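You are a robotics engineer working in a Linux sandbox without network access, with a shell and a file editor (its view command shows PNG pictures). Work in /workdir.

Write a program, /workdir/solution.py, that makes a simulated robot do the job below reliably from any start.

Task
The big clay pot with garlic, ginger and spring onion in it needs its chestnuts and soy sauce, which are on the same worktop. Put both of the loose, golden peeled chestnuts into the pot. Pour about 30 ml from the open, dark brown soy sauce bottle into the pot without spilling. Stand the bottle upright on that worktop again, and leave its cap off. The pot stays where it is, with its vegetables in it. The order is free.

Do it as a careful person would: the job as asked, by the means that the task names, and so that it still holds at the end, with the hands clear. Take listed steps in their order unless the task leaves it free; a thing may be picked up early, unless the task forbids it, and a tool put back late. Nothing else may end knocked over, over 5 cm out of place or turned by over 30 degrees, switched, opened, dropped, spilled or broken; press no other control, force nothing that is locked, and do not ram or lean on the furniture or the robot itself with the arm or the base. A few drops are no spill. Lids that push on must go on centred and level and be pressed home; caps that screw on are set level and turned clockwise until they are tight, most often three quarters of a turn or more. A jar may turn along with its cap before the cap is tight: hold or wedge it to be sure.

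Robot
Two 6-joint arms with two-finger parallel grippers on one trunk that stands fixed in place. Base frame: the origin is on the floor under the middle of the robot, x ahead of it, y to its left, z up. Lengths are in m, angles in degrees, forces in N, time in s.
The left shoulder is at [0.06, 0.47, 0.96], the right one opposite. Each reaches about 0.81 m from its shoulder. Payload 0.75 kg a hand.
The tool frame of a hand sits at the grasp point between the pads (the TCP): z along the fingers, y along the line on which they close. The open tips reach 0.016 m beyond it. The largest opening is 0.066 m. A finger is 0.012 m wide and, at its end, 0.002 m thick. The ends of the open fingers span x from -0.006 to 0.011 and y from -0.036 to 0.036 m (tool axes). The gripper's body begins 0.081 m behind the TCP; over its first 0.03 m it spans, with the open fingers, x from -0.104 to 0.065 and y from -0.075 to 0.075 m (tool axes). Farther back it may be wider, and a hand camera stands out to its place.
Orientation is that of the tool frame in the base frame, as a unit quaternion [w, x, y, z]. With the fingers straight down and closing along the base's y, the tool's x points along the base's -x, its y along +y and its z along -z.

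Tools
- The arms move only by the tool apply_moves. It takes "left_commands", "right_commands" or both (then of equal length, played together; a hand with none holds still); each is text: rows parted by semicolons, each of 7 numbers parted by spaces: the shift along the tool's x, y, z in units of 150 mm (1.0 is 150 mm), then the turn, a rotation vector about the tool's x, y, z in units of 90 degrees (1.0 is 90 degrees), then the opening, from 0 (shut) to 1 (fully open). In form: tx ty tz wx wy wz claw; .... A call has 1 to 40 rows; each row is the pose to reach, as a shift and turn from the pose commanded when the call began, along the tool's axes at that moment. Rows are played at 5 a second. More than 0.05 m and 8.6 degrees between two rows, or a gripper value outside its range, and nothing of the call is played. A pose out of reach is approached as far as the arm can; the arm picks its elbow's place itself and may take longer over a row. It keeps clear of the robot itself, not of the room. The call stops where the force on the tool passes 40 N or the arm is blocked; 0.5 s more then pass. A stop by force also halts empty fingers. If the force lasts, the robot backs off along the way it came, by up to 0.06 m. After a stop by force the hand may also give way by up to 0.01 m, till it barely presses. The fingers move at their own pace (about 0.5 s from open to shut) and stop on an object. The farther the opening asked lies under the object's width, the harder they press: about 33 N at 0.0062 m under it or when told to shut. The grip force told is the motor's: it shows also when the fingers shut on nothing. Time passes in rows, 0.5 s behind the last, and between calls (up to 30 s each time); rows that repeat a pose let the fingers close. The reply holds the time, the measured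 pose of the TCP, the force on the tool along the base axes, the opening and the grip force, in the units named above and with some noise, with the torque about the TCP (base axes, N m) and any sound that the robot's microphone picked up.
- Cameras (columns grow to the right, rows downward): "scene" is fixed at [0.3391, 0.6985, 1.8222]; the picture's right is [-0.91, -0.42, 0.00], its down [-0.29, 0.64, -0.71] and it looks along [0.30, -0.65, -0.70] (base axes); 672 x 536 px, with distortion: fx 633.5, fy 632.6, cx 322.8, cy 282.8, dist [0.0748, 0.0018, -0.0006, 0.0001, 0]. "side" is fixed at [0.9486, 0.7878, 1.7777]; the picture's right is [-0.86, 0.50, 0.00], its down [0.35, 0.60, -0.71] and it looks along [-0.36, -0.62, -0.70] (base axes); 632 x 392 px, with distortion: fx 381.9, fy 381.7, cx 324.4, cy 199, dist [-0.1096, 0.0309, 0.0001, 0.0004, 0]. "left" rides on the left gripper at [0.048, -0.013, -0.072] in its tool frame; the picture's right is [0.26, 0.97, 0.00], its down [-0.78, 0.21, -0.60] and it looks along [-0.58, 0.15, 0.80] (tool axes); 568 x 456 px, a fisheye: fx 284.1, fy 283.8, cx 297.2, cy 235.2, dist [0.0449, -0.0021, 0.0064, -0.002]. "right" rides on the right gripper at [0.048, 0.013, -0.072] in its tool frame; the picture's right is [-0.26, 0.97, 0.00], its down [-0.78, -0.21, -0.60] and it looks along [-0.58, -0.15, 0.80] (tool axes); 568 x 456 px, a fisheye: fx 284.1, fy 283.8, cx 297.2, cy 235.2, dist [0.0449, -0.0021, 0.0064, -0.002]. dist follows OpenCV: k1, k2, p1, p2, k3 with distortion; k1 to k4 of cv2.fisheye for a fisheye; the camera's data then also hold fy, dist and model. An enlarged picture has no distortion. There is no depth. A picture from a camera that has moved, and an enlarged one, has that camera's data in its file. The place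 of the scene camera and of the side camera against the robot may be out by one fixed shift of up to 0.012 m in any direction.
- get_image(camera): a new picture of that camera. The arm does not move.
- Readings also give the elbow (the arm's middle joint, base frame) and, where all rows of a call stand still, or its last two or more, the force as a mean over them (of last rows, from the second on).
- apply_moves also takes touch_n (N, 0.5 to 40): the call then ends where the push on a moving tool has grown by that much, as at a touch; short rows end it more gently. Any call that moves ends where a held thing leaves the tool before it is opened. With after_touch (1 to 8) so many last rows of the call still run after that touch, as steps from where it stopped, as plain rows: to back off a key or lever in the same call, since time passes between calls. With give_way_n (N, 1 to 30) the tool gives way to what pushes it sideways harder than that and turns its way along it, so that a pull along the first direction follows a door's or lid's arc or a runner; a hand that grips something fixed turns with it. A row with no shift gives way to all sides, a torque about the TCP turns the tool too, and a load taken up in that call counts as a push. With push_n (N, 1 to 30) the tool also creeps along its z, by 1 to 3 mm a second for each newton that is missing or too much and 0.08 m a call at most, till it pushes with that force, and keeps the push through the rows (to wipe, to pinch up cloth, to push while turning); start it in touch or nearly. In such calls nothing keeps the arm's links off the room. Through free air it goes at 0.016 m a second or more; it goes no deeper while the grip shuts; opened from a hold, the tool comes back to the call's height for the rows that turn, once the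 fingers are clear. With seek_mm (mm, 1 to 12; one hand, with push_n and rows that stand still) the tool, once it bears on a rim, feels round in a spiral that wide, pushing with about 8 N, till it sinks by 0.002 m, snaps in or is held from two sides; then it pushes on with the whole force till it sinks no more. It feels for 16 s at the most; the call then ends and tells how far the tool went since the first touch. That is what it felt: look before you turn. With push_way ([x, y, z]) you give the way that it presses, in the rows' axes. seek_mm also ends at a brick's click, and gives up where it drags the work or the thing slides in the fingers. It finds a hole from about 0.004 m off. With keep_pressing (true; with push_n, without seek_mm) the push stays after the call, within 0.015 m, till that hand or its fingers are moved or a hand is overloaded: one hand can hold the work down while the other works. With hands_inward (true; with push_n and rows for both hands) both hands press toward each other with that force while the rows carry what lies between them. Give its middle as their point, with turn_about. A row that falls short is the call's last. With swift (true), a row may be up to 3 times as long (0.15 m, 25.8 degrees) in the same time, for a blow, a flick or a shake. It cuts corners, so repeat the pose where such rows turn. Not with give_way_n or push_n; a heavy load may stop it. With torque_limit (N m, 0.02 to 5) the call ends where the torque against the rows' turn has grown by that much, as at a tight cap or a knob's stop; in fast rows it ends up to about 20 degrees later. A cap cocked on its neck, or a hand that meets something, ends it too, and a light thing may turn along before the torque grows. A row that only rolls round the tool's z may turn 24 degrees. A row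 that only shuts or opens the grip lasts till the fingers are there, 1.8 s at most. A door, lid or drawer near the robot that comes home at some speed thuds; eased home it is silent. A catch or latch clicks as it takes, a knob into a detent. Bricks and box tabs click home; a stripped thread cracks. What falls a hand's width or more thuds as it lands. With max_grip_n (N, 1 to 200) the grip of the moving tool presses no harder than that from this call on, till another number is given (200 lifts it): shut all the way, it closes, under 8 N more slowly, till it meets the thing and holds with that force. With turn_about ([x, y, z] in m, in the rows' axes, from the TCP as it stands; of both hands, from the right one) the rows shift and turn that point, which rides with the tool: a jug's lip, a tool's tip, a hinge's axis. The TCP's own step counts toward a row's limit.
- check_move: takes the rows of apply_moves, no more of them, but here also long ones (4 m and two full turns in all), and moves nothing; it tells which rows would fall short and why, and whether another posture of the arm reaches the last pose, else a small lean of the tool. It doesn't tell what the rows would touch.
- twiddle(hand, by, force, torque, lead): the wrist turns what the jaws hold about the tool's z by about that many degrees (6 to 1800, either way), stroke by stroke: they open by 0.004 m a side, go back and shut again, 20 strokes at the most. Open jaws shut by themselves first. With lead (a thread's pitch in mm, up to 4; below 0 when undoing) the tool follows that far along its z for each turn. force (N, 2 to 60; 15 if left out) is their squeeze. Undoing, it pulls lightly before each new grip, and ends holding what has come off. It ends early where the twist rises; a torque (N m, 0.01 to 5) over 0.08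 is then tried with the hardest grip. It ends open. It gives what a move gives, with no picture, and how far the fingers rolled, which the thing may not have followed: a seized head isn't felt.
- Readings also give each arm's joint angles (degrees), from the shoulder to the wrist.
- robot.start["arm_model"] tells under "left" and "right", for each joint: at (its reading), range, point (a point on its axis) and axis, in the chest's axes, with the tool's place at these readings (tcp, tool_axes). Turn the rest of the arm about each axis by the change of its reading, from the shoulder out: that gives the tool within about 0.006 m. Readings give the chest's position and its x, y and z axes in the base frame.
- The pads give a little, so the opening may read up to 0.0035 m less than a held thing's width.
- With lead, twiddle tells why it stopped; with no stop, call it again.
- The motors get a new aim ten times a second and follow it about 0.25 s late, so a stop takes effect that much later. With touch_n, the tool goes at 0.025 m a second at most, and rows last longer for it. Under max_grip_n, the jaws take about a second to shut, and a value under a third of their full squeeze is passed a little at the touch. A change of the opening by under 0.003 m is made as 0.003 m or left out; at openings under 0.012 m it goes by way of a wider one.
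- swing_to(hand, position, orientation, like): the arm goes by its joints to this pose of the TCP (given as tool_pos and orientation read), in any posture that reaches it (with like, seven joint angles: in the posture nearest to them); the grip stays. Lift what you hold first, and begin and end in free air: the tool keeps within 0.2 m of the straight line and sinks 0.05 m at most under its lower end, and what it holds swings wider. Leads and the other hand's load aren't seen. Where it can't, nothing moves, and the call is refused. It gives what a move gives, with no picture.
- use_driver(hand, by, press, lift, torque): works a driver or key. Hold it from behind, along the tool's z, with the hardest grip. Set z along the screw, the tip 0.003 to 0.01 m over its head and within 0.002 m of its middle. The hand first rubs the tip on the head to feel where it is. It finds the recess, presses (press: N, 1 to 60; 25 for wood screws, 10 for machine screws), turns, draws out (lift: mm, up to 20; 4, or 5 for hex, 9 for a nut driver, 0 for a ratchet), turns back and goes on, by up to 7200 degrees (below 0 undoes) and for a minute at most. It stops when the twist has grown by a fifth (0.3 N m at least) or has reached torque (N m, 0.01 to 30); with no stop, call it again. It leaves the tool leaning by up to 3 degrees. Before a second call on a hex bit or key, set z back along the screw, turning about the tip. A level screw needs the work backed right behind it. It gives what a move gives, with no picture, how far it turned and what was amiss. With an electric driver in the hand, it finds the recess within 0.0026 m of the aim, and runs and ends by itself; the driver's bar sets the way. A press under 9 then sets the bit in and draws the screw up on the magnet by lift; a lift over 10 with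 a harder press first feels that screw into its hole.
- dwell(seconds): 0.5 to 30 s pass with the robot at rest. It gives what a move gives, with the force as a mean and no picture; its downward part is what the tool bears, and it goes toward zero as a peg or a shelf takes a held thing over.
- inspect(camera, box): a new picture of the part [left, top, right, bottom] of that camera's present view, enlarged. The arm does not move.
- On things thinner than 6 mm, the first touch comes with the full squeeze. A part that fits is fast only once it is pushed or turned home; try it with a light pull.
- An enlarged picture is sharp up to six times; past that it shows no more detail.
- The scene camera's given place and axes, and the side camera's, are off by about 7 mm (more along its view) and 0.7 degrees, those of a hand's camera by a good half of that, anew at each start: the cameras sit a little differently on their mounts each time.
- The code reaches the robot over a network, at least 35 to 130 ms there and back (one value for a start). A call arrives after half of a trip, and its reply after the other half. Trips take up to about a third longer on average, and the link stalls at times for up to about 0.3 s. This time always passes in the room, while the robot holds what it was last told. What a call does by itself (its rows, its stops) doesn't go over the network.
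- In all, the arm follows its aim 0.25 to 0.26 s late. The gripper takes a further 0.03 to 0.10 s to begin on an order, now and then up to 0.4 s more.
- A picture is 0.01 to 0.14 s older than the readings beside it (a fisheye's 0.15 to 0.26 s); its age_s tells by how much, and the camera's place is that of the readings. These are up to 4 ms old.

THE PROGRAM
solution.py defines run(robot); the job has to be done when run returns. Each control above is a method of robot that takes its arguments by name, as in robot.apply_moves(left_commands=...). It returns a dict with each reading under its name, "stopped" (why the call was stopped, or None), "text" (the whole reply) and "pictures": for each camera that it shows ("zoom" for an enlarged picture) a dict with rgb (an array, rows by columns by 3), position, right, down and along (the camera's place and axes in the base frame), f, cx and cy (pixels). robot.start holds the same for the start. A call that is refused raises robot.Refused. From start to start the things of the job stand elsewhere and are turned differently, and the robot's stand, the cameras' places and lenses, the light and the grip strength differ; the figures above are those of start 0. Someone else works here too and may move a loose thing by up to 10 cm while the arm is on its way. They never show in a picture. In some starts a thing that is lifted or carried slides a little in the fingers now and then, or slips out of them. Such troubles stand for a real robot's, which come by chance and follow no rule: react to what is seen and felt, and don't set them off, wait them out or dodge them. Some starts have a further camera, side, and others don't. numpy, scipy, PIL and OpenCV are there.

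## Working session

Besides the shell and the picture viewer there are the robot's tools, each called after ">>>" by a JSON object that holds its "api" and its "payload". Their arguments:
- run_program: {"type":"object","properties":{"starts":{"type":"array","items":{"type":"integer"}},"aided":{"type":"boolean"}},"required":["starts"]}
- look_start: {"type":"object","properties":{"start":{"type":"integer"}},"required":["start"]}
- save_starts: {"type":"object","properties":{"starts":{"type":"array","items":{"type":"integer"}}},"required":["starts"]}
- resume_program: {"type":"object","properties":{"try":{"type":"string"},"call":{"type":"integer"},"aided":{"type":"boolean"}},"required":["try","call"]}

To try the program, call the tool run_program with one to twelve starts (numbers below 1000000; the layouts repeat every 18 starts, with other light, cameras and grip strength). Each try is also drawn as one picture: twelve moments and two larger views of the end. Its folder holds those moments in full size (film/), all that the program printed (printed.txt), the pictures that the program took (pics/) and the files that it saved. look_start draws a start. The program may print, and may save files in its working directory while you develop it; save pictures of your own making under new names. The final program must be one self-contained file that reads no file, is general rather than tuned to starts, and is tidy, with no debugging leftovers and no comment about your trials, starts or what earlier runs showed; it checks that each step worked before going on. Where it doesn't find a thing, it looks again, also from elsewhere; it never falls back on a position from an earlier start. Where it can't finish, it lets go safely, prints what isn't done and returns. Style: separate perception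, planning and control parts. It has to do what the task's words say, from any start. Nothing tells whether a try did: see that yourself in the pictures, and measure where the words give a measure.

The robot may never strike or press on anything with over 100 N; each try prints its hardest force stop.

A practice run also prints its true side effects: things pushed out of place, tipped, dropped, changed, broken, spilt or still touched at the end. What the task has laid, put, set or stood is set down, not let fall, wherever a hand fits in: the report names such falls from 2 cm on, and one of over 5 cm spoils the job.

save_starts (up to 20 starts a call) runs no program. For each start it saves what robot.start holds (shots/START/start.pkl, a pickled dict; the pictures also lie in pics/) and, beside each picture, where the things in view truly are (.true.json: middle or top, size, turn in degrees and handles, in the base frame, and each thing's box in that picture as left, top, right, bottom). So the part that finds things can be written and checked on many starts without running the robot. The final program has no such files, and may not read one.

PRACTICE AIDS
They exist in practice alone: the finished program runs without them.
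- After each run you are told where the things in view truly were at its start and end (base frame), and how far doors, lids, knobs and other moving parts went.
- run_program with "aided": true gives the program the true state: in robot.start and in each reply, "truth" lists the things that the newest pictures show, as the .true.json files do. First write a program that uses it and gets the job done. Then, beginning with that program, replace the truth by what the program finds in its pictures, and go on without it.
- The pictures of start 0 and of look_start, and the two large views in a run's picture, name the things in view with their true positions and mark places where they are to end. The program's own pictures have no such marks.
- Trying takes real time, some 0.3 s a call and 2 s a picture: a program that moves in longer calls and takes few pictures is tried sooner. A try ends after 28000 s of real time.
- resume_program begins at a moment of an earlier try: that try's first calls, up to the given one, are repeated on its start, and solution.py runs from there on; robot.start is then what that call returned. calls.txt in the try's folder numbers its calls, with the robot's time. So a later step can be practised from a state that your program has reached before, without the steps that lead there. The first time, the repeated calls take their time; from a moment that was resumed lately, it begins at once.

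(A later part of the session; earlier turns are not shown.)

```bash
cd /workdir && cat src/2_kin.py src/3_plan.py src/4_ctrl.py
```

```text
# ======================================================================================
# Planning
# ======================================================================================

class Kinematics:
    """An arm as base turn, shoulder, elbow and a three-axis wrist (radians)."""

    UPPER, OFFSET, FORE, HAND = 0.3, 0.06, 0.3, 0.2
    STRETCH = 0.604                        # farthest that the wrist is sent from the shoulder
    FAR, EASY = 0.597, 0.58                # the same, with a little and with ample room for sag

    def __init__(self, start, side):
        self.side = side
        self.inward = 1 if side == "right" else -1     # the way to turn toward the other arm
        self.shoulder = (np.array(start["chest position"])
                         + np.array(start["arm_model"][side]["point"][1]) @ start["chest axes"])

    def azimuth(self, p):
        return bearing(p - self.shoulder)

    def extension(self, pose):
        return np.linalg.norm(pose.backed(self.HAND).p - self.shoulder)

    def about_wrist(self, pose, rotation):
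        axes = rotation @ pose.R
        return Pose(pose.p + self.HAND * (axes[:, 2] - pose.R[:, 2]), axes)

    def swivel(self, pose):
        """By how much a tool points aside from straight away from the shoulder."""
        return bearing(pose.R[:, 2]) - self.azimuth(pose.p)

    def in_plane(self, p, pitch, roll=0.0):
        """A pose whose tool points straight away from the shoulder."""
        return Pose(np.asarray(p, float), tool_axes(self.azimuth(p), pitch, roll))

    def steepest(self, p, most=70, limit=EASY):
        """The in-plane pose at p with the greatest pitch that the arm reaches."""
        for pitch in range(most, 0, -1):
            if self.extension(self.in_plane(p, pitch)) < limit:
                break
        return self.in_plane(p, pitch)

    def joints(self, pose, near):
        """Joints for a pose (drawn in if it is out of reach), in the posture nearest `near`."""
        wrist = pose.backed(self.HAND).p - self.shoulder
        upper, fore = np.hypot(self.OFFSET, self.UPPER), self.FORE
        span = min(np.linalg.norm(wrist), self.STRETCH)
        bend = np.arccos((span ** 2 - upper ** 2 - fore ** 2) / (2 * upper * fore))
        lean = (np.arctan2(np.hypot(*wrist[:2]), wrist[2])
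                - np.arctan2(fore * np.sin(bend), upper + fore * np.cos(bend)))
        base, crook = np.arctan2(wrist[1], wrist[0]), np.arctan2(self.OFFSET, self.UPPER)
        forearm = Rotation.from_euler("ZY", [base, lean + bend])
        with warnings.catch_warnings():
            warnings.simplefilter("ignore")
            a, b, c = (forearm.inv() * Rotation.from_matrix(pose.R)).as_euler("ZYZ")
        wrists = [np.array([a, b, c]),
                  np.array([a - np.copysign(np.pi, a), -b, c - np.copysign(np.pi, c)])]
        nearest = min(wrists, key=lambda w: np.abs(w - near[3:]).sum())
        return np.r_[base, lean - crook, bend + crook, nearest]

    def pose(self, q):
        upper = Rotation.from_euler("ZY", q[:2])
        fore = Rotation.from_euler("ZY", [q[0], q[1] + q[2]])
        axes = (fore * Rotation.from_euler("ZYZ", q[3:])).as_matrix()
        return Pose(self.shoulder + upper.apply([self.OFFSET, 0, self.UPPER])
                    + fore.apply([0, 0, self.FORE]) + axes[:, 2] * self.HAND, axes)

    def path(self, q, goals, step, swing):
        """Joint rows through the goals: at most `step` and `swing` a row, eased at both ends."""
        knots, rows = [q], [0.0]
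        for goal in goals:
            knots.append(self.joints(goal, knots[-1]))
            fine = [self.pose(k) for k in np.linspace(knots[-2], knots[-1], 7)]
            need = max(max(np.linalg.norm(b.p - a.p) / step,
                           Rotation.from_matrix(a.R.T @ b.R).magnitude() / np.radians(swing))
                       for a, b in zip(fine, fine[1:])) * 6
            joint_need = np.abs(knots[-1] - knots[-2]).max() / np.radians(10)
            rows.append(rows[-1] + max(need, joint_need, 1e-6))
        speeds = np.ones(int(np.ceil(rows[-1])) + (2 if rows[-1] > 1 else 0))
        if len(speeds) > 2:
            speeds[[0, -1]] = 0.4
        marks = np.cumsum(speeds) / speeds.sum() * rows[-1]
        return np.array([np.interp(marks, rows, column) for column in np.array(knots).T]).T


PAD = 0.0025                               # tool x of the pads' middle
NUT_IN_HAND = np.array([PAD, 0.0, 0.011])
NUT_HANDED = np.array([PAD, 0.0, 0.006])   # from another hand it is taken a little deeper
LENS = np.array([0.048, 0.0, -0.072])
GRIP_HEIGHT = 0.078                        # where the bottle is held, over its foot
POT_SECTION = [(0, 9), (75, 9), (87, 15), (110, 35), (125, 60), (135, 85), (145, 98), (156, 98),
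               (155, 85), (142, 45), (115, 10), (95, 0), (0, 0)]     # radius, height in mm
HANDLE_SECTION = [(150, 80), (178, 84), (178, 110), (150, 105)]


def distance_map(*sections):
    """Signed distance from a round thing, by height (rows) and radius (columns) in mm."""
    solid = np.zeros((500, 800), np.uint8)
    for section in sections:
        cv2.fillPoly(solid, [np.array(section, np.int32)], 1)
    return (cv2.distanceTransform(1 - solid, cv2.DIST_L2, 5)
            - cv2.distanceTransform(solid, cv2.DIST_L2, 5)) / 1000


BOWL, BOWL_WITH_HANDLES = distance_map(POT_SECTION), distance_map(POT_SECTION, HANDLE_SECTION)


def gap_to_pot(points, pot, shape=BOWL_WITH_HANDLES):
    offset = (points - pot.foot) * 1000
    return shape[np.clip(offset[:, 2], 0, 499).astype(int),
                 np.clip(np.hypot(offset[:, 0], offset[:, 1]), 0, 799).astype(int)].min()


def finger_points(opening):
    """Points on the outside of the fingers (tool frame)."""
    sections = ((0.016, -0.003, 0.008, 0.002), (0.0, -0.006, 0.012, 0.007),
                (-0.024, -0.01, 0.018, 0.015), (-0.055, -0.02, 0.03, 0.024))
    return np.array([[x, sign * (opening / 2 + thick), z] for z, low, high, thick in sections
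                     for x in (low, high) for sign in (-1, 1)])


def palm_points(side):
    """Points on the outside of a gripper's rail, camera, bracket and wrist (tool frame)."""
    lens = 0.013 if side == "right" else -0.013
    boxes = (((-0.02, 0.025), (-0.075, -0.04, 0, 0.04, 0.075), (-0.078, -0.1)),
             ((0.045, 0.066), (lens - 0.016, lens + 0.016), (-0.07, -0.097)),
             ((-0.06, -0.11), (-0.03, 0.03), (-0.085, -0.13)),
             ((-0.033, 0, 0.033), (-0.033, 0, 0.033), (-0.12, -0.14, -0.16, -0.18, -0.2)))
    return np.array([[x, y, z] for xs, ys, zs in boxes for x in xs for y in ys for z in zs])


def hand_points(side, opening):
    return np.vstack([finger_points(opening), palm_points(side)])


def survey_pose(kin, inward):
    """High over an arm's own side of the worktop, `inward` degrees toward the other arm."""
    return kin.in_plane(kin.shoulder + heading(kin.inward * inward) * 0.4 + UP * 0.31, 60)


def raised(kin, p, z):
    """A pose at height z over p, or nearer the shoulder where p is too far out for that."""
    reach = min(np.linalg.norm((p - kin.shoulder)[:2]), 0.66)
    return kin.steepest(at_height(kin.shoulder + heading(kin.azimuth(p)) * reach, z), 65)


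def plan_nut_grasp(kin, nut, opening, others, pot):
    """Tool axes that take a chestnut from above, clear of the pot and the other one."""
    best, best_merit = None, -np.inf
    for swivel in range(-75, 76, 15):
        for pitch in range(70, 34, -5):
            axes = tool_axes(kin.azimuth(nut) + swivel, pitch)
            way = [pose_with(NUT_IN_HAND, nut, axes).backed(d) for d in (0, 0.03, 0.06, 0.1)]
            if max(kin.extension(pose) for pose in way) > kin.EASY + 0.008:
                continue
            points = np.vstack([pose.to_base(hand_points(kin.side, opening)) for pose in way])
            gap = min([gap_to_pot(points, pot) - 0.008]
                      + [np.linalg.norm(points - other, axis=1).min() - 0.019 for other in others])
            merit = min(gap, 0.014) + 0.0002 * pitch - 0.00004 * abs(swivel)
            if gap > 0 and merit > best_merit:
                best, best_merit = axes, merit
    return best


def plan_pot_view(kin, pot, back):
    return kin.steepest(pot.foot - heading(kin.azimuth(pot.foot)) * back + UP * 0.28, 47)


def plan_nut_release(kin, pot, taken):
    """The pose that sets a chestnut on the pot's floor, away from `taken`, and its clearance."""
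    ahead = heading(kin.azimuth(pot.foot))
    best, best_merit = None, -np.inf
    for along in np.arange(-0.04, 0.021, 0.01):
        for aside in (-0.026, 0.026):
            spot = ahead * along + np.cross(UP, ahead) * aside
            if any(np.linalg.norm(spot - other) < 0.044 for other in taken):
                continue
            for height in np.arange(0.033, 0.06, 0.004):
                place = pot.foot + spot + UP * height
                axes = kin.steepest(place - ahead * 0.007 + UP * 0.007, 65, kin.FAR).R
                pose = pose_with(NUT_IN_HAND, place, axes)
                gap = gap_to_pot(pose.to_base(palm_points(kin.side)), pot, BOWL)
                merit = 2 * min(gap, 0.009) + 0.2 * gap - height
                if merit > best_merit:
                    best, best_merit = (pose, spot, gap), merit
    return best


def plan_hand_over(giver, taker, pot):
    """Poses in which two hands meet crosswise over the pot, tips toward each other."""
    place = np.array([pot.foot[0] - 0.085, pot.foot[1] / 2, pot.foot[2] + 0.3])
    pairs = [(pose_with(NUT_IN_HAND, place, tool_axes(giver.inward * yaw, 5, giver.inward * 90)),
              pose_with(NUT_HANDED, place, tool_axes(taker.inward * (144 - yaw), 5)))
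             for yaw in range(64, 81, 2)]
    return min(pairs, key=lambda pair: max(giver.extension(pair[0]), taker.extension(pair[1])))


def plan_bottle_search(kin, pot, tile):
    """Middles of the tiles of worktop on an arm's side of the pot that the arm can reach."""
    feet = [pot.foot + [x, -kin.inward * y, 0] for x in np.arange(-0.14, 0.3, tile)
            for y in np.arange(0, 0.6, tile)]
    return [foot for foot in feet if np.linalg.norm(foot - pot.foot) > RIM_RADIUS
            and np.linalg.norm(foot - kin.shoulder) < 0.8]


def bottle_pose(kin, bottle, swivel, pitch, back=-0.005, height=GRIP_HEIGHT):
    """A pose that faces a standing bottle, `back` before its axis and `height` over its foot."""
    yaw = kin.azimuth(bottle.foot) + swivel
    return pose_with([PAD, 0, 0], bottle.foot + UP * height - heading(yaw) * back,
                     tool_axes(yaw, pitch))


def plan_bottle_grasp(kin, bottle, pot):
    """Swivel and pitch of a grasp from the side that keeps the hand clear of the pot."""
    best, best_merit = None, -np.inf
    for swivel in (0, 15, 25, 35, 45):
        for pitch in (15, 22, 30):
            way = [bottle_pose(kin, bottle, kin.inward * swivel, pitch, back)
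                   for back in np.arange(-0.005, 0.09, 0.015)]
            gap = gap_to_pot(np.vstack([pose.to_base(hand_points(kin.side, FULL_OPENING))
                                        for pose in way]), pot)
            merit = min(gap, 0.008) - 0.00015 * (swivel + 2 * pitch) - 0.003 * bool(swivel)
            if kin.extension(way[0]) < kin.FAR and gap > -0.002 and merit > best_merit:
                best, best_merit = (kin.inward * swivel, pitch), merit
    return best


def plan_level_view(kin, bottle, height):
    """As steeply over the bottle as may be, with its foot still in the hand camera's view."""
    ahead = heading(kin.azimuth(bottle.foot))
    for back in np.arange(0.065, 0.2, 0.005):
        pose = kin.steepest(bottle.foot - ahead * back + UP * height, 68)
        x, _, z = pose.to_tool(bottle.foot - ahead * 0.027) - LENS
        if np.degrees(np.arctan2(x, z)) < 9:
            break
    return pose


def plan_carry(kin, grip):
    """High enough over the pose of the grip for the bottle's foot to clear the pot."""
    yaw = bearing(grip.R[:, 2])
    for back in np.arange(0, 0.1, 0.01):
        pose = Pose(grip.p + UP * 0.16 - heading(yaw) * back, tool_axes(yaw, 30))
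        if kin.extension(pose) < 0.56:
            break
    return pose


def plan_stand(kin, held, grip):
    """The pose that stands the bottle upright where it was, however it now sits in the hand."""
    axes = turn_between(grip.pose.R @ held.axis, UP) @ grip.pose.R
    return pose_with(held.foot, grip.bottle.foot, axes)


def tilt_of(pose, held):
    return angle_between(pose.R @ held.axis, UP)


def plan_pour(kin, held, pot, tilt, height):
    """The pose that tilts the held bottle over the pot by a roll, with the hand at `height`."""
    ahead = heading(kin.azimuth(pot.foot))
    rolled = [Pose(None, tool_axes(bearing(ahead) - kin.inward * 30, 18, -kin.inward * roll))
              for roll in np.arange(0, 125, 0.5)]
    level, wanted = (min(rolled, key=lambda pose: abs(tilt_of(pose, held) - angle))
                     for angle in (85, tilt))
    mouth = level.R @ (held.foot + held.axis * BOTTLE_HEIGHT)
    for short in np.arange(0.035, 0.066, 0.005):
        spot = pot.foot - ahead * short - at_height(level.R @ held.axis, 0) * 0.02
        pose = Pose(at_height(spot - mouth, pot.foot[2] + height), wanted.R)
        if kin.extension(pose) < 0.555:
            break
    return pose


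def plan_stream_view(kin, pot):
    return kin.in_plane(pot.foot - heading(kin.azimuth(pot.foot)) * 0.27 + UP * 0.215, 31)


def volume_kept(tilt):
    """How much sauce a bottle keeps when it stays at this tilt."""
    step, lean = 0.001, np.radians(min(tilt, 89.9))
    heights = np.arange(0.0015, BOTTLE_HEIGHT, step)
    radii = np.interp(heights, BOTTLE_WALL[:, 1], BOTTLE_WALL[:, 0]) - 0.0011
    depth = (BOTTLE_HEIGHT - heights) / np.tan(lean) - radii[-1]
    wet = np.arccos(np.clip(-depth / radii, -1, 1))
    return 1e6 * step * (radii ** 2 * (wet - np.sin(wet) * np.cos(wet))).sum()


def tilt_keeping(volume):
    tilts = np.arange(89.9, 55, -0.5)
    return np.interp(volume, [volume_kept(tilt) for tilt in tilts], tilts)


def volume_at(level):
    return 1e6 * np.pi * SAUCE_RADIUS ** 2 * (level - 0.001)


# ======================================================================================
# Control
# ======================================================================================

class Arm:
    """One arm: `aim` is the pose it was told, `pose` its reading put right by what it has seen."""

    def __init__(self, robot, side):
        self.robot, self.side = robot, side
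        self.kin = Kinematics(robot.start, side)
        self.tilt = np.eye(3)              # how the hand lies against its reading, about the wrist
        self.mount_error, self.mount_score = np.zeros(3), 0.0
        self.pot = None                    # the pot as this arm last saw it
        self.read(robot.start)
        self.home = self.pose
        self.adopt_reading()
        self.opening = min(self.width, FULL_OPENING)

    def read(self, reply):
        self.reply = reply
        w, x, y, z = reply[self.side + "_orientation"]
        self.reading = Pose(np.array(reply[self.side + "_tool_pos"]),
                            Rotation.from_quat([x, y, z, w]).as_matrix())
        self.width = reply[self.side + "_grip_width"]
        mirror = 1 if self.side == "right" else -1
        angles = np.radians(reply[self.side + "_joint angles"])
        self.q_read = angles[[0, 1, 3, 4, 5, 6]] * [mirror, 1, 1, mirror, 1, mirror]
        return reply

    @property
    def pose(self):
        return self.kin.about_wrist(self.reading, self.tilt)

    def adopt_reading(self):
        self.aim, self.q = self.reading, self.kin.joints(self.reading, self.q_read)

    def send(self, joint_rows, **options):
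        """Sends joint rows as tool rows; returns why they were stopped, if they were."""
        for first in range(0, len(joint_rows), 40):
            batch = joint_rows[first:first + 40]
            poses = [self.kin.pose(q) for q in batch]
            rows = [np.r_[self.aim.to_tool(pose.p) / 0.15,
                          Rotation.from_matrix(self.aim.R.T @ pose.R).as_rotvec() / (np.pi / 2),
                          self.opening / FULL_OPENING] for pose in poses]
            text = ";".join(" ".join("%.5f" % v for v in row) for row in rows)
            reply = self.read(self.robot.apply_moves(**{self.side + "_commands": text}, **options))
            if reply["stopped"]:
                self.adopt_reading()
                return reply["stopped"]
            self.aim, self.q = poses[-1], batch[-1]
        return None

    def play(self, joint_rows, **options):
        """Plays joint rows to their end, or raises Trouble."""
        for _ in range(4):
            stopped = self.send(joint_rows, **options)
            if not stopped:
                return
            # With the elbow nearly straight, the joints' friction alone reads as a great force.
            if "force" not in stopped or self.q_read[2] > np.radians(55):
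                break
            nearest = np.abs(np.array(joint_rows) - self.q).sum(1).argmin()
            rejoin = self.kin.path(self.q, [self.kin.pose(joint_rows[nearest])], 0.008, 3.0)
            joint_rows = [*rejoin, *joint_rows[nearest + 1:]]
        raise Trouble("the %s arm %s" % (self.side, stopped))

    def follow(self, *aims, step=0.035, swing=7.0):
        self.play(self.kin.path(self.q, aims, step, swing))

    def calmed(self, aim, goal):
        """A straight wrist would whirl round to follow a small turn out of the arm's plane."""
        if abs(self.kin.swivel(goal)) < 0.5 and abs(self.kin.joints(aim, self.q)[4]) < 0.45:
            return Pose(aim.p, turn(-UP * np.radians(self.kin.swivel(aim))) @ aim.R)
        return aim

    def move(self, *goals, **pace):
        self.follow(*(self.calmed(self.kin.about_wrist(goal, self.tilt.T), goal)
                      for goal in goals), **pace)

    def correction(self, goal, gain=1.0):
        """The aim that makes up for the difference between the hand's pose and a goal."""
        pose = self.pose
        p = self.aim.p + gain * (goal.p - pose.p)
        p[2] = max(p[2], self.reading.p[2] + goal.p[2] - pose.p[2] - 0.009)    # never lean down
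        return self.calmed(Pose(p, self.aim.R @ pose.R.T @ goal.R), goal)

    def settle(self, goal, within=0.002, tries=4, step=0.015):
        """Steps toward a goal till the soft joints have really got there; returns the miss."""
        gain, miss = 1.0, np.linalg.norm(goal.p - self.pose.p)
        for _ in range(tries):
            self.follow(self.correction(goal, gain), step=step, swing=4.0)
            before, miss = miss, np.linalg.norm(goal.p - self.pose.p)
            if miss < within:
                break
            gain = 1.8 if 0.6 * before < miss < 0.008 else 1.0
        return miss

    def set_down(self, goal):
        """Sinks toward a goal, and a little past it, till what the hand holds bears on something."""
        for _ in range(24):
            above = self.pose.p[2] - goal.p[2]
            if self.reading.p[2] - self.aim.p[2] > 0.009 or above < -0.012:
                return
            aim = self.correction(goal, 0.5) if above > 0.008 else self.aim
            self.follow(Pose(at_height(aim.p, self.aim.p[2] - 0.007), aim.R), step=0.008)
        raise Trouble("the %s hand does not get down" % self.side)

    def nudge(self, shift, step=0.015):
        self.follow(self.calmed(self.aim.shifted(shift), self.aim), step=step)

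    def set_jaws(self, opening, force=None):
        self.opening = float(np.clip(opening, 0, FULL_OPENING))
        self.play([self.q], **({"max_grip_n": force} if force else {}))

    def roll(self, angle):
        """Turns the last joint alone, and rests a moment."""
        self.play([self.q + np.r_[np.zeros(5), np.radians(angle)]] * 3)

    def wait(self, seconds):
        self.read(self.robot.dwell(seconds=seconds))

    def view(self, picture):
        camera = Camera(picture)
        camera.position = camera.position + self.reading.R @ self.mount_error
        camera.swing(self.reading.backed(self.kin.HAND).p, self.tilt)
        return camera

    def look(self):
        return self.view(self.robot.get_image(camera=self.side)["pictures"][self.side])

    def enlarge(self, camera, points):
        """An enlarged picture of the part of this hand's view that holds the points."""
        reply = self.robot.inspect(camera=self.side, box=camera.box(points))
        return self.view(reply["pictures"]["zoom"])

    def look_and_calibrate(self):
        """A picture; till that is sure, it also measures the camera's place by the open fingertips."""
        camera = self.look()
        if self.mount_score < 0.75 and self.width > FULL_OPENING - 0.001:
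            camera.position = camera.position - self.pose.R @ self.mount_error
            error, score = mount_error(camera, self.pose, self.width)
            if score > max(self.mount_score, 0.5):
                self.mount_error, self.mount_score = error, score
            camera.position = camera.position + self.pose.R @ self.mount_error
        return camera

    def level(self, body, camera):
        """Takes a standing thing's axis for the true vertical; returns the thing as it then lies."""
        extra, wrist = turn_between(body.axis, UP), self.reading.backed(self.kin.HAND).p
        self.tilt = extra @ self.tilt
        camera.swing(wrist, extra)
        return Body(wrist + extra @ (body.foot - wrist), UP)
```

```bash
cd /workdir && cat src/5_job.py
```

```text
# ======================================================================================
# The job
# ======================================================================================

NUTS, NUT_OPENING, NUT_FORCE = 2, 0.056, 14
DOSE, DOSE_SLACK = 30.0, 5.0
SURVEYS = (22, 8, 34)
LEANS = (-6, -3, 0, 3, 6)

Grip = namedtuple("Grip", "bottle pose aim swivel pitch")     # how the standing bottle was taken


def require(condition, complaint):
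    if not condition:
        raise Trouble(complaint)


class Worktop:
    """What both parts of the job share: the arms, the pot and the ways to look and to withdraw."""

    def __init__(self, robot):
        self.troubles = (Trouble, robot.Refused)
        self.arms = [Arm(robot, "left"), Arm(robot, "right")]
        fixed = [find_pot(Camera(picture)) for name, picture in robot.start["pictures"].items()
                 if name in ("scene", "side")]
        pot, score = max(fixed, key=lambda item: item[1])
        for arm in self.arms:
            arm.pot = Body(pot.foot, UP) if score > 0.6 else None

    def other(self, arm):
        return self.arms[arm is self.arms[0]]

    def attempt(self, step, *arguments, times=3):
        """Runs a step till it goes through; False if it never does."""
        for _ in range(times):
            try:
                step(*arguments)
                return True
            except self.troubles as trouble:
                print(trouble)
        return False

    @staticmethod
    def see_pot(arm, camera):
        """Levels an arm and its picture by the pot's rim; False where the rim isn't clear."""
        pot, score = find_pot(camera, LEANS)
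        if score < 0.5 or angle_between(pot.axis, UP) > 11:
            return False
        arm.pot = arm.level(pot, camera)
        return True

    @staticmethod
    def see_pot_near(arm):
        camera = arm.look()
        pot, score = refind_pot(camera, arm.pot)
        if score > 0.38:
            arm.pot = arm.level(pot, camera)

    def survey(self, arm, inward):
        """A picture of an arm's side of the worktop, or None where the pot is still unknown."""
        arm.opening = FULL_OPENING if arm.mount_score == 0 else 0
        arm.move(survey_pose(arm.kin, inward))
        if arm.opening:
            arm.look_and_calibrate()
            arm.set_jaws(0)
        camera = arm.look()
        return camera if self.see_pot(arm, camera) or arm.pot else None

    def face_pot(self, arm):
        """Looks at the pot from straight before it, for its place as this hand will meet it."""
        for back in (0.2, 0.25, 0.16):
            arm.move(plan_pot_view(arm.kin, arm.pot, back))
            if self.see_pot(arm, arm.look()):
                return
        raise Trouble("the pot's rim is not clear to see")

    def withdraw(self, arm):
        """Takes a hand up, out of the way of everything on the worktop."""
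        if arm.pose.p[2] < WORKTOP + 0.17:
            self.attempt(lambda: arm.move(raised(arm.kin, arm.pose.p, WORKTOP + 0.23), step=0.02))

    def park(self):
        for arm in self.arms:
            if arm.opening > 0 or arm.width < 0.01:
                self.withdraw(arm)
                self.attempt(arm.move, arm.home)


class Chestnuts:
    """Takes the loose chestnuts one by one and lays them on the floor of the pot."""

    def __init__(self, worktop):
        self.worktop = worktop
        self.spots = []                    # where those in the pot lie, from its middle
        self.radius = None                 # of the one in hand
        self.refuge = {}                   # for each arm, a pose in which it could let go of that

    def do(self):
        """Returns what is left undone."""
        arms = self.worktop.arms
        for _ in range(5 * NUTS):
            try:
                holder = next((arm for arm in arms if self.holds(arm)), None)
                if holder is None:
                    found = self.search(SURVEYS if len(self.spots) < NUTS else SURVEYS[:1])
                    if found is None:
                        break
                    holder = self.pick(*found)
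                self.deliver(holder)
            except self.worktop.troubles as trouble:
                print("chestnut:", trouble)
                for arm in arms:
                    self.worktop.withdraw(arm)
        for arm in filter(self.holds, arms):
            self.worktop.attempt(self.let_go, arm)
            self.worktop.withdraw(arm)
        missing = NUTS - len(self.spots)
        return ["%d chestnut(s) not laid in the pot" % missing] if missing > 0 else []

    @staticmethod
    def holds(arm):
        return arm.opening == 0 and 0.016 < arm.width < 0.044

    def let_go(self, arm):
        """The last resort: takes a chestnut down to where it can rest, and opens the hand."""
        goal = self.refuge[arm]
        arm.move(raised(arm.kin, goal.p, WORKTOP + 0.23))
        arm.settle(goal.shifted(UP * 0.04), 0.006, 2)
        arm.settle(goal, 0.004, 3, step=0.008)
        arm.set_jaws(arm.width + 0.016)
        arm.move(goal.backed(0.06), step=0.015)

    def search(self, surveys):
        for inward in surveys:
            for arm in self.worktop.arms:
                camera = self.worktop.survey(arm, inward)
                nuts = find_nuts(camera, arm.pot) if camera else []
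                for nut in sorted(nuts, key=lambda p: np.linalg.norm(p - arm.kin.shoulder)):
                    if self.grasp_axes(arm, nut, nuts) is not None:
                        return arm, nut, nuts
        return None

    @staticmethod
    def grasp_axes(arm, nut, nuts):
        others = [other for other in nuts if other is not nut]
        return plan_nut_grasp(arm.kin, nut, NUT_OPENING, others, arm.pot)

    def pick(self, arm, nut, nuts):
        arm.opening = FULL_OPENING
        for _ in range(3):
            axes = self.grasp_axes(arm, nut, nuts)
            require(axes is not None, "no free way to it")
            arm.move(pose_with(NUT_IN_HAND, nut, axes).backed(0.12))
            nuts, expected = find_nuts(arm.look_and_calibrate(), arm.pot), nut
            require(nuts, "it is gone from its place")
            nut = min(nuts, key=lambda p: np.linalg.norm(p - expected))
            if np.linalg.norm(nut - expected) < 0.025:
                break
        arm.opening = NUT_OPENING
        self.refuge[arm] = pose_with(NUT_IN_HAND, nut, axes)
        self.radius = self.take(arm, nut, axes, NUT_IN_HAND, (0.11, 0.06, 0.03), 0.015, (0.017, 0.003))
        arm.move(arm.pose.backed(0.04), raised(arm.kin, nut, nut[2] + 0.2), step=0.025)
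        require(self.holds(arm), "it slipped in the lift")
        return arm

    def take(self, arm, nut, axes, seat, stages, doubt, size, giver=None):
        """Closes in on a chestnut along the tool, aiming anew at each stage, and grips it.

        `seat` is its place in the hand and `size` its radius with the doubt about that.  In
        a giver's hand it creeps along with that hand.  Returns its radius as it was seen.
        """
        guess, sightings, gate = nut, [], 2 * doubt
        anchor = giver.pose.p if giver else None
        creep = np.zeros(3)
        for back in (*stages, 0, 0, 0):
            goal = pose_with(seat, nut + creep, axes).backed(back)
            arm.settle(goal, *((0.004, 2) if back > 0.04 else (0.0025, 3)))
            if giver:
                giver.read(arm.reply)
                require(self.holds(giver), "it slipped from the giving hand")
                creep = giver.pose.p - anchor
            camera = arm.look()
            blob = nut_blob(camera, nut + creep, gate)
            require(blob, "it is not where the hand is going")
            sightings.append((camera.position - creep, blob))
            nut, radius = locate_nut(sightings, guess, doubt, *size)
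            gate = 0.02
            miss = abs(arm.pose.to_tool(nut + creep) - seat)
            if back == 0 and (miss < [0.0035, 0.004, 0.005]).all():
                break
        arm.set_jaws(0, NUT_FORCE)
        require(self.holds(arm), "the fingers missed it")
        return radius

    def deliver(self, arm):
        other = self.worktop.other(arm)
        if other.pot is None or other.mount_score == 0:
            self.worktop.survey(other, SURVEYS[0])
        own, theirs = (plan_nut_release(a.kin, a.pot, self.spots)[2] for a in (arm, other))
        if self.holds(other) or own < 0.003 and theirs > own + 0.004:
            self.hand_over(arm, other)
            arm = other
        self.lay_down(arm)

    def hand_over(self, giver, taker):
        giving, taking = plan_hand_over(giver.kin, taker.kin, giver.pot)
        between = taker.pot.foot - giver.pot.foot
        self.refuge[taker] = plan_nut_release(taker.kin, taker.pot, self.spots)[0]
        if not self.holds(taker):
            taker.opening = NUT_OPENING
            taker.move(taking.shifted(between).backed(0.14))
            giver.move(giving)
            giver.settle(giving, 0.008, 2)
            require(self.holds(giver), "it slipped on the way to the other hand")
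            self.take(taker, giver.pose.to_base(NUT_IN_HAND) + between, taking.R, NUT_HANDED,
                      (0.13, 0.07, 0.035), 0.03, (self.radius, 0.0015), giver)
        giver.set_jaws(giver.width + 0.018)
        giver.nudge(-0.07 * giver.aim.R[:, 2])
        giver.move(survey_pose(giver.kin, SURVEYS[0]))
        taker.read(giver.reply)
        require(self.holds(taker), "it slipped from the other hand")

    def lay_down(self, arm):
        self.worktop.face_pot(arm)
        goal = plan_nut_release(arm.kin, arm.pot, self.spots)[0]
        back = -0.04 * heading(arm.kin.azimuth(goal.p))
        over = arm.kin.steepest(at_height(goal.p + back, arm.pot.foot[2] + 0.15), 60, arm.kin.FAR)
        arm.move(over)
        arm.settle(over, 0.008, 1)
        self.worktop.see_pot_near(arm)
        goal, spot, _ = plan_nut_release(arm.kin, arm.pot, self.spots)
        near = arm.kin.steepest(goal.p + UP * 0.04 + back / 4, 65, arm.kin.FAR)
        arm.settle(near, 0.004, 3)
        arm.settle(goal, 0.004, 2, step=0.008)
        require(self.holds(arm), "it slipped over the pot")
        require(arm.pose.p[2] < goal.p[2] + 0.02, "the hand does not get down to the pot's floor")
        arm.set_jaws(arm.width + 0.016)
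        self.spots.append(spot)
        arm.move(near, over, plan_pot_view(arm.kin, arm.pot, 0.2), step=0.02)


class Sauce:
    """Pours by the tilt past the first drops, and measures the result on the standing bottle."""

    def __init__(self, worktop):
        self.worktop = worktop
        self.first_level, self.poured = None, 0.0
        self.held = None                   # the bottle in the tool frame

    def do(self):
        """Returns what is left undone."""
        arm = bottle = None
        for _ in range(8):
            try:
                if bottle is None:
                    arm, bottle = self.search()
                bottle, level = self.gauge(arm, bottle)
                self.first_level = self.first_level or level
                self.poured = volume_at(self.first_level) - volume_at(level)
                if self.poured > DOSE - DOSE_SLACK:
                    print("about %.0f ml of sauce poured" % self.poured)
                    return []
                bottle = self.serve(arm, bottle, volume_at(level), DOSE - self.poured)
            except self.worktop.troubles as trouble:
                print("sauce:", trouble)
                bottle = None
                if arm and self.holds(arm):
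                    return ["the bottle is not stood back in its place"]
                for hand in self.worktop.arms:
                    self.worktop.withdraw(hand)
        return ["only about %.0f ml of sauce poured" % self.poured]

    def search(self):
        for inward in SURVEYS:
            for arm in reversed(self.worktop.arms):
                camera = self.worktop.survey(arm, inward)
                if camera:
                    tiles = plan_bottle_search(arm.kin, arm.pot, 0.06)
                    bottle, score = find_bottle(camera, tiles, 0.06)
                    if score > 0.55:
                        self.worktop.face_pot(arm)
                        return arm, Body(bottle.foot, UP)
        raise Trouble("the bottle is not to be seen")

    @staticmethod
    def see(arm, bottle, span):
        camera = arm.look_and_calibrate()
        found, score = refind_bottle(camera, bottle, span)
        require(score > 0.48 and angle_between(found.axis, UP) < 8,
                "the bottle is not where the hand is going")
        return arm.level(found, camera), camera

    def gauge(self, arm, bottle):
        """The standing bottle and the sauce's level in it, once two views agree on that."""
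        arm.opening, levels = FULL_OPENING, []
        for height in (0.245, 0.27, 0.225, 0.295):
            arm.move(plan_level_view(arm.kin, bottle, height))
            bottle, camera = self.see(arm, bottle, 0.03)
            close = arm.enlarge(camera, bottle_corners(bottle, camera.position))
            fitted = Edges(close).fit_body(bottle_outline, bottle, 0.03, (8, 6, 4, 3, 2, 1.5, 1))[0]
            level = sauce_level(close, fitted)
            if level:
                agreeing = [other for other in levels if abs(other - level) < 0.001]
                if agreeing:
                    return bottle, np.mean(agreeing + [level])
                levels.append(level)
        require(levels, "the sauce's level is not clear to see")
        return bottle, np.median(levels)

    def serve(self, arm, bottle, volume, amount):
        """Takes the bottle, pours `amount` of the `volume` in it and stands it back."""
        watcher = self.worktop.other(arm)
        watcher.opening = FULL_OPENING
        self.worktop.face_pot(watcher)
        watcher.move(plan_stream_view(watcher.kin, watcher.pot))
        self.worktop.see_pot_near(watcher)
        grip = self.grasp(arm, bottle)
        try:
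            self.lift(arm, grip)
            self.pour(arm, watcher, volume, amount)
        finally:
            self.worktop.attempt(self.stand, arm, grip)
        require(not self.holds(arm), "the bottle is still in the hand")
        return grip.bottle

    def grasp(self, arm, bottle):
        plan = plan_bottle_grasp(arm.kin, bottle, arm.pot)
        require(plan, "no free way to the bottle")
        swivel, pitch = plan
        arm.move(bottle_pose(arm.kin, bottle, swivel, 45, 0.1, 0.14))
        bottle = self.see(arm, bottle, 0.03)[0]
        try:
            for back, span, within in ((0.085, 0.03, 0.004), (0.045, 0.012, 0.002),
                                       (-0.005, 0.006, 0.003)):
                arm.settle(bottle_pose(arm.kin, bottle, swivel, pitch, back), within, 3)
                bottle = self.see(arm, bottle, span)[0]
        except Trouble:
            self.draw_off(arm, bottle, swivel, pitch)
            raise
        arm.set_jaws(0, 200)
        self.held = Body(arm.pose.to_tool(bottle.foot) * [1, 0, 1], arm.pose.R.T @ UP)
        return Grip(bottle, arm.pose, arm.aim, swivel, pitch)

    @staticmethod
    def draw_off(arm, bottle, swivel, pitch):
        arm.move(bottle_pose(arm.kin, bottle, swivel, pitch, 0.085), step=0.015)
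        arm.move(bottle_pose(arm.kin, bottle, swivel, 45, 0.1, 0.14))

    @staticmethod
    def holds(arm):
        """Whether the fingers are on the bottle at all, be it by the neck."""
        return arm.opening == 0 and arm.width > 0.015

    def see_held(self, arm):
        held, score = refind_held(arm.look(), arm.pose, self.held)
        if score > 0.45:
            self.held = held
        return score > 0.45

    def check_held(self, arm):
        """Raises Trouble unless the bottle is seen to sit well in the hand."""
        require(self.holds(arm), "the bottle slipped from the fingers")
        require(self.see_held(arm) or self.see_held(arm), "the bottle is not clear to see in the hand")
        require(grip_height(self.held) < GRIP_HEIGHT + 0.02, "the bottle slid down in the fingers")

    def lift(self, arm, grip):
        require(arm.width > 0.044, "the fingers missed the bottle")
        arm.follow(grip.aim.shifted(UP * 0.06), step=0.012)
        self.check_held(arm)
        arm.settle(plan_carry(arm.kin, grip.pose), 0.012, 3)
        self.check_held(arm)

    def pour(self, arm, watcher, volume, amount):
        kin, pot = arm.kin, arm.pot
        expected = tilt_keeping(volume)
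        arm.settle(plan_pour(kin, self.held, pot, 55, 0.22), 0.02, 1)
        self.check_held(arm)
        goal = plan_pour(kin, self.held, pot, expected - 10, 0.18)
        arm.settle(goal, 0.006, 3, step=0.01)
        self.check_held(arm)
        held = self.held
        spot = watcher.pot.foot + goal.to_base(held.foot + held.axis * BOTTLE_HEIGHT) - pot.foot
        wide = watcher.look()
        box = [at_height(spot, watcher.pot.foot[2]) + [x, y, z]
               for x in (-0.06, 0.06) for y in (-0.06, 0.06) for z in (0.02, 0.19)]
        watch = StreamWatch(watcher.enlarge(wide, box), watcher.pot, spot)

        def tip(angle):
            arm.roll(-kin.inward * angle)
            return tilt_of(arm.pose, held)

        tilts = [tilt_of(arm.pose, held)]
        tilts.append(tip(expected - 5 - tilts[0]))
        while watch.dark_area(watcher.enlarge(wide, box)) < 5:
            require(tilts[-1] < expected + 8, "no sauce comes")
            tilts.append(tip(0.7 if tilts[-1] < expected - 2 else 0.35))
        tilt = max(tilts)
        dry = max([other for other in tilts if other < tilt - 0.12], default=tilt)
        end = max((dry + tilt) / 2, tilt - 0.5) + tilt_keeping(volume - amount) - expected
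        for _ in range(7):
            tilt = tip(np.clip(end - tilt, -0.5, 1.0))
            if abs(end - tilt) < 0.15:
                break
        arm.wait(5.0)
        tip(-8)

    def stand(self, arm, grip):
        """Brings the bottle back upright to where it stood, lets go and draws the hand off."""
        if self.holds(arm) and tilt_of(arm.pose, self.held) > 55:
            arm.settle(plan_pour(arm.kin, self.held, arm.pot, 50, 0.23), 0.02, 1)
        if self.holds(arm) and arm.pose.p[2] > grip.pose.p[2] + 0.09:
            arm.settle(plan_carry(arm.kin, grip.pose), 0.02, 2)
            self.see_held(arm)
            arm.settle(plan_stand(arm.kin, self.held, grip).shifted(UP * 0.055), 0.01, 1)
        if self.holds(arm):
            self.see_held(arm)
            down = plan_stand(arm.kin, self.held, grip)
            if arm.pose.p[2] > down.p[2] + 0.03:
                arm.settle(down.shifted(UP * 0.022), 0.005, 2, step=0.008)
            arm.set_down(down)
        if arm.opening == 0:
            arm.set_jaws(FULL_OPENING)
        if arm.pose.p[2] < grip.pose.p[2] + 0.12:
            self.draw_off(arm, grip.bottle, grip.swivel, grip.pitch)


def run(robot):
    worktop = Worktop(robot)
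    undone = Chestnuts(worktop).do() + Sauce(worktop).do()
    worktop.park()
    print("Not done: " + "; ".join(undone) if undone else "Done.")
```

```bash
cd /workdir && cat dev/trace.py dev/flow.py dev/flowlib.py dev/t10.py dev/l.sh dev/lg.py
```

```text
# ---- development tracing (not part of the solution) ----
import time as _time, re as _re
_S={'text':{},'t0':_time.time(),'n':0,'t':0,'seen':[]}
def _fmt(x):
    if isinstance(x,Body): return 'Body(%s ax %s)'%(np.round(x.foot,4),np.round(np.degrees(x.axis[:2]),1)) if x.axis[2]>.9 else 'Body(%s %s)'%(np.round(x.foot,4),np.round(x.axis,3))
    if isinstance(x,Pose): return 'Pose(%s y%.0f p%.0f)'%(np.round(x.p,4),bearing(x.R[:,2]),np.degrees(np.arcsin(-x.R[2,2])))
    if isinstance(x,Blob): return 'Blob(%s %s)'%(np.round(x.radii,4),x.clean)
    if isinstance(x,(tuple,list)): return '('+', '.join(_fmt(v) for v in x)+')'
    if isinstance(x,np.ndarray) and x.shape==(3,3): return 'axes(y%.0f p%.0f)'%(bearing(x[:,2]),np.degrees(np.arcsin(-x[2,2])))
    if isinstance(x,(np.ndarray,float,np.floating)): return str(np.round(x,4))
    if isinstance(x,Arm): return x.side
    if isinstance(x,Camera): return 'cam'
    return str(x)
def log(*a):
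    with open('log.txt','a') as f: f.write(' '.join(_fmt(x) for x in a)+'\n')
def _wrap(name):
    f=globals()[name]
    def g(*a,**k):
        t=_time.process_time(); r=f(*a,**k); log('   ',name,r,'(%.1fs)'%(_time.process_time()-t) if _time.process_time()-t>.5 else ''); return r
    globals()[name]=g
for _n in 'refind_pot refind_held find_pot find_bottle refind_bottle sauce_level mount_error find_nuts locate_nut nut_blob plan_nut_release plan_bottle_grasp'.split(): _wrap(_n)
def _wrapm(cls,name,enter=True,leave=False):
    f=getattr(cls,name)
    def g(self,*a,**k):
        if enter: log('==',name,*[x for x in a if not isinstance(x,list)][:3],'wall %d'%(_time.time()-_S['t0']))
        r=f(self,*a,**k)
        if leave: log('   ',name,'->',r)
        return r
    setattr(cls,name,g)
for _c,_ns in ((Worktop,'survey park'),(Chestnuts,'pick take hand_over lay_down let_go'),(Sauce,'gauge serve grasp lift pour stand')):
    for _n in _ns.split(): _wrapm(_c,_n)
_wrapm(StreamWatch,'dark_area',False,True); _wrapm(RimEdges,'fit_body',False,False)
_lev=Arm.level
def _level(self,body,camera):
    r=_lev(self,body,camera); log('    level',self,r,'tilt',np.round(np.degrees(Rotation.from_matrix(self.tilt).as_rotvec()),1),'in tool',np.round(self.pose.to_tool(r.foot+UP*.078)*1000,1)); return r
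Arm.level=_level
_tilt_of=tilt_of
_play=Arm.send
def _p(self,rows,**k):
    try: return _play(self,rows,**k)
    finally:
        r=_S['last']; e=np.degrees(Rotation.from_matrix(self.aim.R.T@self.reading.R).as_rotvec())
        log(' #%d t%.1f'%(_S['n'],r['t']),self.side[0],'n%d'%len(rows),self.pose,'err',np.round((self.reading.p-self.aim.p)*1000),np.round(e,1),'F',np.round(r[self.side+'_contact_force']),'w',self.width,'g%.0f'%r[self.side+'_gripper_force'],'q',np.round(np.degrees(self.q_read)).astype(int),*(['T%.2f'%tilt_of(self.pose,_S['sauce'].held)] if _S.get('sauce') and _S['sauce'].held and _S['sauce'].holds(self) else []),r['stopped'] or '')
Arm.send=_p
class _Robot:
    def __init__(s,r): s._r=r; s.start=r.start; s.Refused=r.Refused
    def __getattr__(s,n):
        f=getattr(s._r,n)
        def g(**k):
            r=f(**k); _S['n']+=1; _S['last']=r if 't' in r else _S.get('last')
            if n in('get_image','inspect'):
                tr=[(t['name'][:9],t['centre'],t.get('tilt','')) for t in r.get('truth',[]) if t["name"] in("peeled chestnut","soy sauce bottle","clay pot")]
                new=[t for t in tr if t not in _S['seen']]; _S['seen']+=new
                log(' #%d'%_S['n'],n,k.get('camera'),*([str(new).replace("'","")] if new else []))
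            else:
                extra=[l for l in r['text'].split('\n') if l.strip() and not _re.match(r'(t|left_[a-z_ ]+|right_[a-z_ ]+|chest [a-z]+): |\w+ joints allow',l)]
                extra=[l[:300] for l in extra if _S['text'].setdefault(_re.sub(r'[-0-9.]+','',l),[]).append(1) or len(_S['text'][_re.sub(r'[-0-9.]+','',l)])<7]
                if extra: log('   TEXT',*extra)
            return r
        return g
_si=Sauce.__init__
def _si2(self,w): _si(self,w); _S['sauce']=self
Sauce.__init__=_si2
_run=run
_print=print
def print(*a): log('PRINT',*a); _print(*a)
def run(robot):
    try: _run(_Robot(robot))
    except Exception as e:
        import traceback; log(traceback.format_exc()); _print('CRASH',repr(e))

def _pour(self, arm, watcher, volume, amount):
        kin, pot = arm.kin, arm.pot
        expected = tilt_keeping(volume)
        log('== pour',arm,watcher,volume)
        arm.settle(plan_pour(kin, self.held, pot, 55, 0.22), 0.02, 1)
        goal = plan_pour(kin, self.held, pot, expected - 10, 0.18)
        arm.settle(goal, 0.006, 3, step=0.01)
        self.check_held(arm)
        held = self.held
        spot = watcher.pot.foot + goal.to_base(held.foot + held.axis * BOTTLE_HEIGHT) - pot.foot
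        wide = watcher.look()
        box = [at_height(spot, watcher.pot.foot[2]) + [x, y, z]
               for x in (-0.05, 0.05) for y in (-0.05, 0.05) for z in (0.02, 0.15)]
        import pickle
        rec=dict(pot=tuple(watcher.pot),spot=spot,volume=volume,cams=[],tilts=[],held=tuple(held))
        def shot():
            r=watcher.robot.inspect(camera=watcher.side, box=wide.box(box)); c=watcher.view(r['pictures']['zoom'])
            rec['cams'].append((arm.reply['t']+.1-r['pictures']['zoom'].get('age_s',0),dict(c.__dict__,rgb=None)))
        def tip(angle):
            arm.play([arm.q - np.r_[np.zeros(5), kin.inward * np.radians(angle)]]); rec['tilts'].append((arm.reply['t'],tilt_of(arm.pose,held)))
            return tilt_of(arm.pose, held)
        def rest():
            arm.wait(.5); rec['tilts'].append((arm.reply['t'],tilt_of(arm.pose,held)))
        tilt=tip(expected-2-tilt_of(arm.pose,held)); shot()
        top=expected+3.4
        while tilt<top-.2:
            tilt=tip(0.5); shot()
            if tilt>expected: rest(); shot()
        for _ in range(10):
            rest(); shot()
        tip(-8)
        pickle.dump(rec,open('flow.pkl','wb'))
Sauce.pour=_pour
DOSE_SLACK=29
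Chestnuts.do=lambda s:[]
exec(open('/workdir/dev/lib.py').read()); exec(open('/workdir/dev/seqs.py').read())
def load_flow(d):
    rec=pickle.load(open(d+'/flow.pkl','rb')); fs=pour_seqs(d)[0]; assert len(fs)==len(rec['cams']),(len(fs),len(rec['cams']))
    cams=[]
    for f,(t,dd) in zip(fs,rec['cams']):
        c=Camera.__new__(Camera); c.__dict__.update(dd); c.rgb=cv2.imread(f)[...,::-1].copy(); cams.append(c)
    rec['t']=np.array([t for t,_ in rec['cams']]); rec['cams']=cams; rec['pot']=Body(*rec['pot']); rec['tilts']=np.array(rec['tilts'])
    m=re.search(r'about (\d+) ml',open(d+'/printed.txt').read()); 
    lv=[float(x) for x in re.findall(r'sauce_level ([\d.]+)',open(d+'/log.txt').read())]
    rec['poured']=rec['volume']-volume_at(lv[-1]); rec['levels']=lv
    return rec
exec(open('/workdir/dev/flowlib.py').read())
rows=[]
for d in sorted(sum([glob.glob('runs/'+a+'*') for a in sys.argv[1:]],[])):
    r=load_flow(d); W=StreamWatch(r['cams'][0],r['pot'],r['spot']); m=[0]; vis=[]
    for c in r['cams'][1:]:
        m.append(W.thickness(c)); v=c.rgb.copy(); v[~W.window]//=2; v[W.window&(W.fresh>.06)]=(0,255,0); vis.append(v[::-1,::-1])
    m=np.array(m); T=np.interp(r['t'],*r['tilts'].T); e=tilt_keeping(r['volume']); off=r['tilts'][-2,1]-tilt_keeping(r['volume']-r['poured'])
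    print(d,'poured %.1f off %.2f h %.0f int %.2f ratio %.1f'%(r['poured'],off,W.height,np.trapezoid(m,r['t']),r['poured']/np.trapezoid(m,r['t'])))
    print(' '.join('%.1f:%.0f'%(t-e-off,x*100) for t,x in zip(r['tilts'][:,1],m)))
    k=np.argsort(-m[1:]); rows.append(np.hstack([cv2.resize(vis[i],(300,300),interpolation=cv2.INTER_AREA) for i in (1,k[0],k[3],k[8],len(vis)-4,len(vis)-1)]))
cv2.imwrite('dev/v.png',np.vstack(rows)[...,::-1])
#!/bin/sh
# l.sh RUN from to width
python3 /workdir/dev/lg.py "$1" "$2" ${3:+"$3"} | sed -E 's/ F \[[^]]*\]//; s/ q \[[^]]*\]//; s/ \(\.?[0-9.]+s\)//g; s/ w \.0[0-9]+ g0//' | cut -c1-${4:-220}
# lg.py run [from-regex [to-regex]] : condensed log
import sys,re,glob
d=glob.glob('/workdir/runs/'+sys.argv[1]+'*')[0] if '_' not in sys.argv[1] else '/workdir/runs/'+sys.argv[1]
on=len(sys.argv)<3; out=[]
for l in open(d+'/log.txt'):
    if not on and re.search(sys.argv[2],l): on=True
    elif on and len(sys.argv)>3 and re.search(sys.argv[3],l): break
    if not on: continue
    l=re.sub(r'\s+',' ',l.strip()).replace('[ ','[').replace(' ]',']').replace('Pose','').replace('Body','').replace(' ax [0. 0.]','').replace('. ',' ').replace('.]',']').replace('0.0','.0').replace('get_image','pic').replace('peeled ch','N').replace('soy sauce','B')
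    l=re.sub(r'(?<![\d.])0\.(\d)',r'.\1',l)
    if re.match(r'#\d+ t|==|PRINT',l) or not out: out.append(l)
    else: out[-1]+=' | '+l
print('\n'.join(out))
```

```bash
cd /workdir && cat dev/lib.py dev/seqs.py && python3 dev/t10.py 016 && ls runs | tail -8
```

```text
import sys,glob,pickle,time,json,re
exec(''.join(open(f).read() for f in sorted(glob.glob('/workdir/src/[0-3]*.py'))))
np.set_printoptions(suppress=True,linewidth=200,precision=4)
def loadpic(f):
    p=json.load(open(f[:-4]+'.json')); p['rgb']=cv2.imread(f)[...,::-1].copy(); return Camera(p)
def draw(cam,pts,scale=1):
    im=cam.rgb.copy()
    for u in cam.project(pts): cv2.circle(im,(int(round(u[0])),int(round(u[1]))),1,(0,255,0),-1)
    return im[::-1,::-1]
import glob,json,re,os
def pour_seqs(d):
    """lists of zoom files that were taken by the watcher (consecutive, after a left picture)"""
    fs=sorted(glob.glob(d+'/pics/*.png')); out=[]; cur=None
    for f in fs:
        k=f.split('_')[-1][:-4]
        if k=='zoom' and cur is not None: cur.append(f)
        elif k=='left': 
            if cur: out.append(cur)
            cur=[]
        else:
            if cur: out.append(cur)
            cur=None
    return out
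runs/016_start109 poured 43.8 off 0.32 h 49 int 4.83 ratio 9.1
-2.6:0 -2.0:0 -1.4:0 -1.4:0 -1.0:0 -0.4:0 -0.0:0 -0.0:0 0.4:0 0.3:0 1.0:0 1.1:44 1.5:28 1.5:35 1.9:90 1.8:36 2.3:58 2.2:16 3.0:60 3.1:42 3.1:24 3.1:21 3.1:8 3.1:12 3.1:3 3.1:0 3.1:0 3.1:0 3.0:0 3.0:0
runs/016_start111 poured 27.4 off 1.82 h 54 int 3.36 ratio 8.2
-4.6:0 -4.2:0 -3.7:0 -3.1:0 -2.6:0 -2.1:0 -1.8:0 -1.0:0 -1.1:0 -0.8:0 -0.8:0 0.1:0 0.2:6 0.2:19 0.2:3 0.7:6 0.8:50 1.1:13 1.2:21 1.9:57 1.9:53 1.9:53 1.9:14 1.9:5 1.9:2 1.9:8 1.9:9 1.9:0 1.9:0 1.9:0 1.9:0
015_start114
015_start115
015_start117
015_start118
015_start120
015_start123
016_start109
016_start111
```

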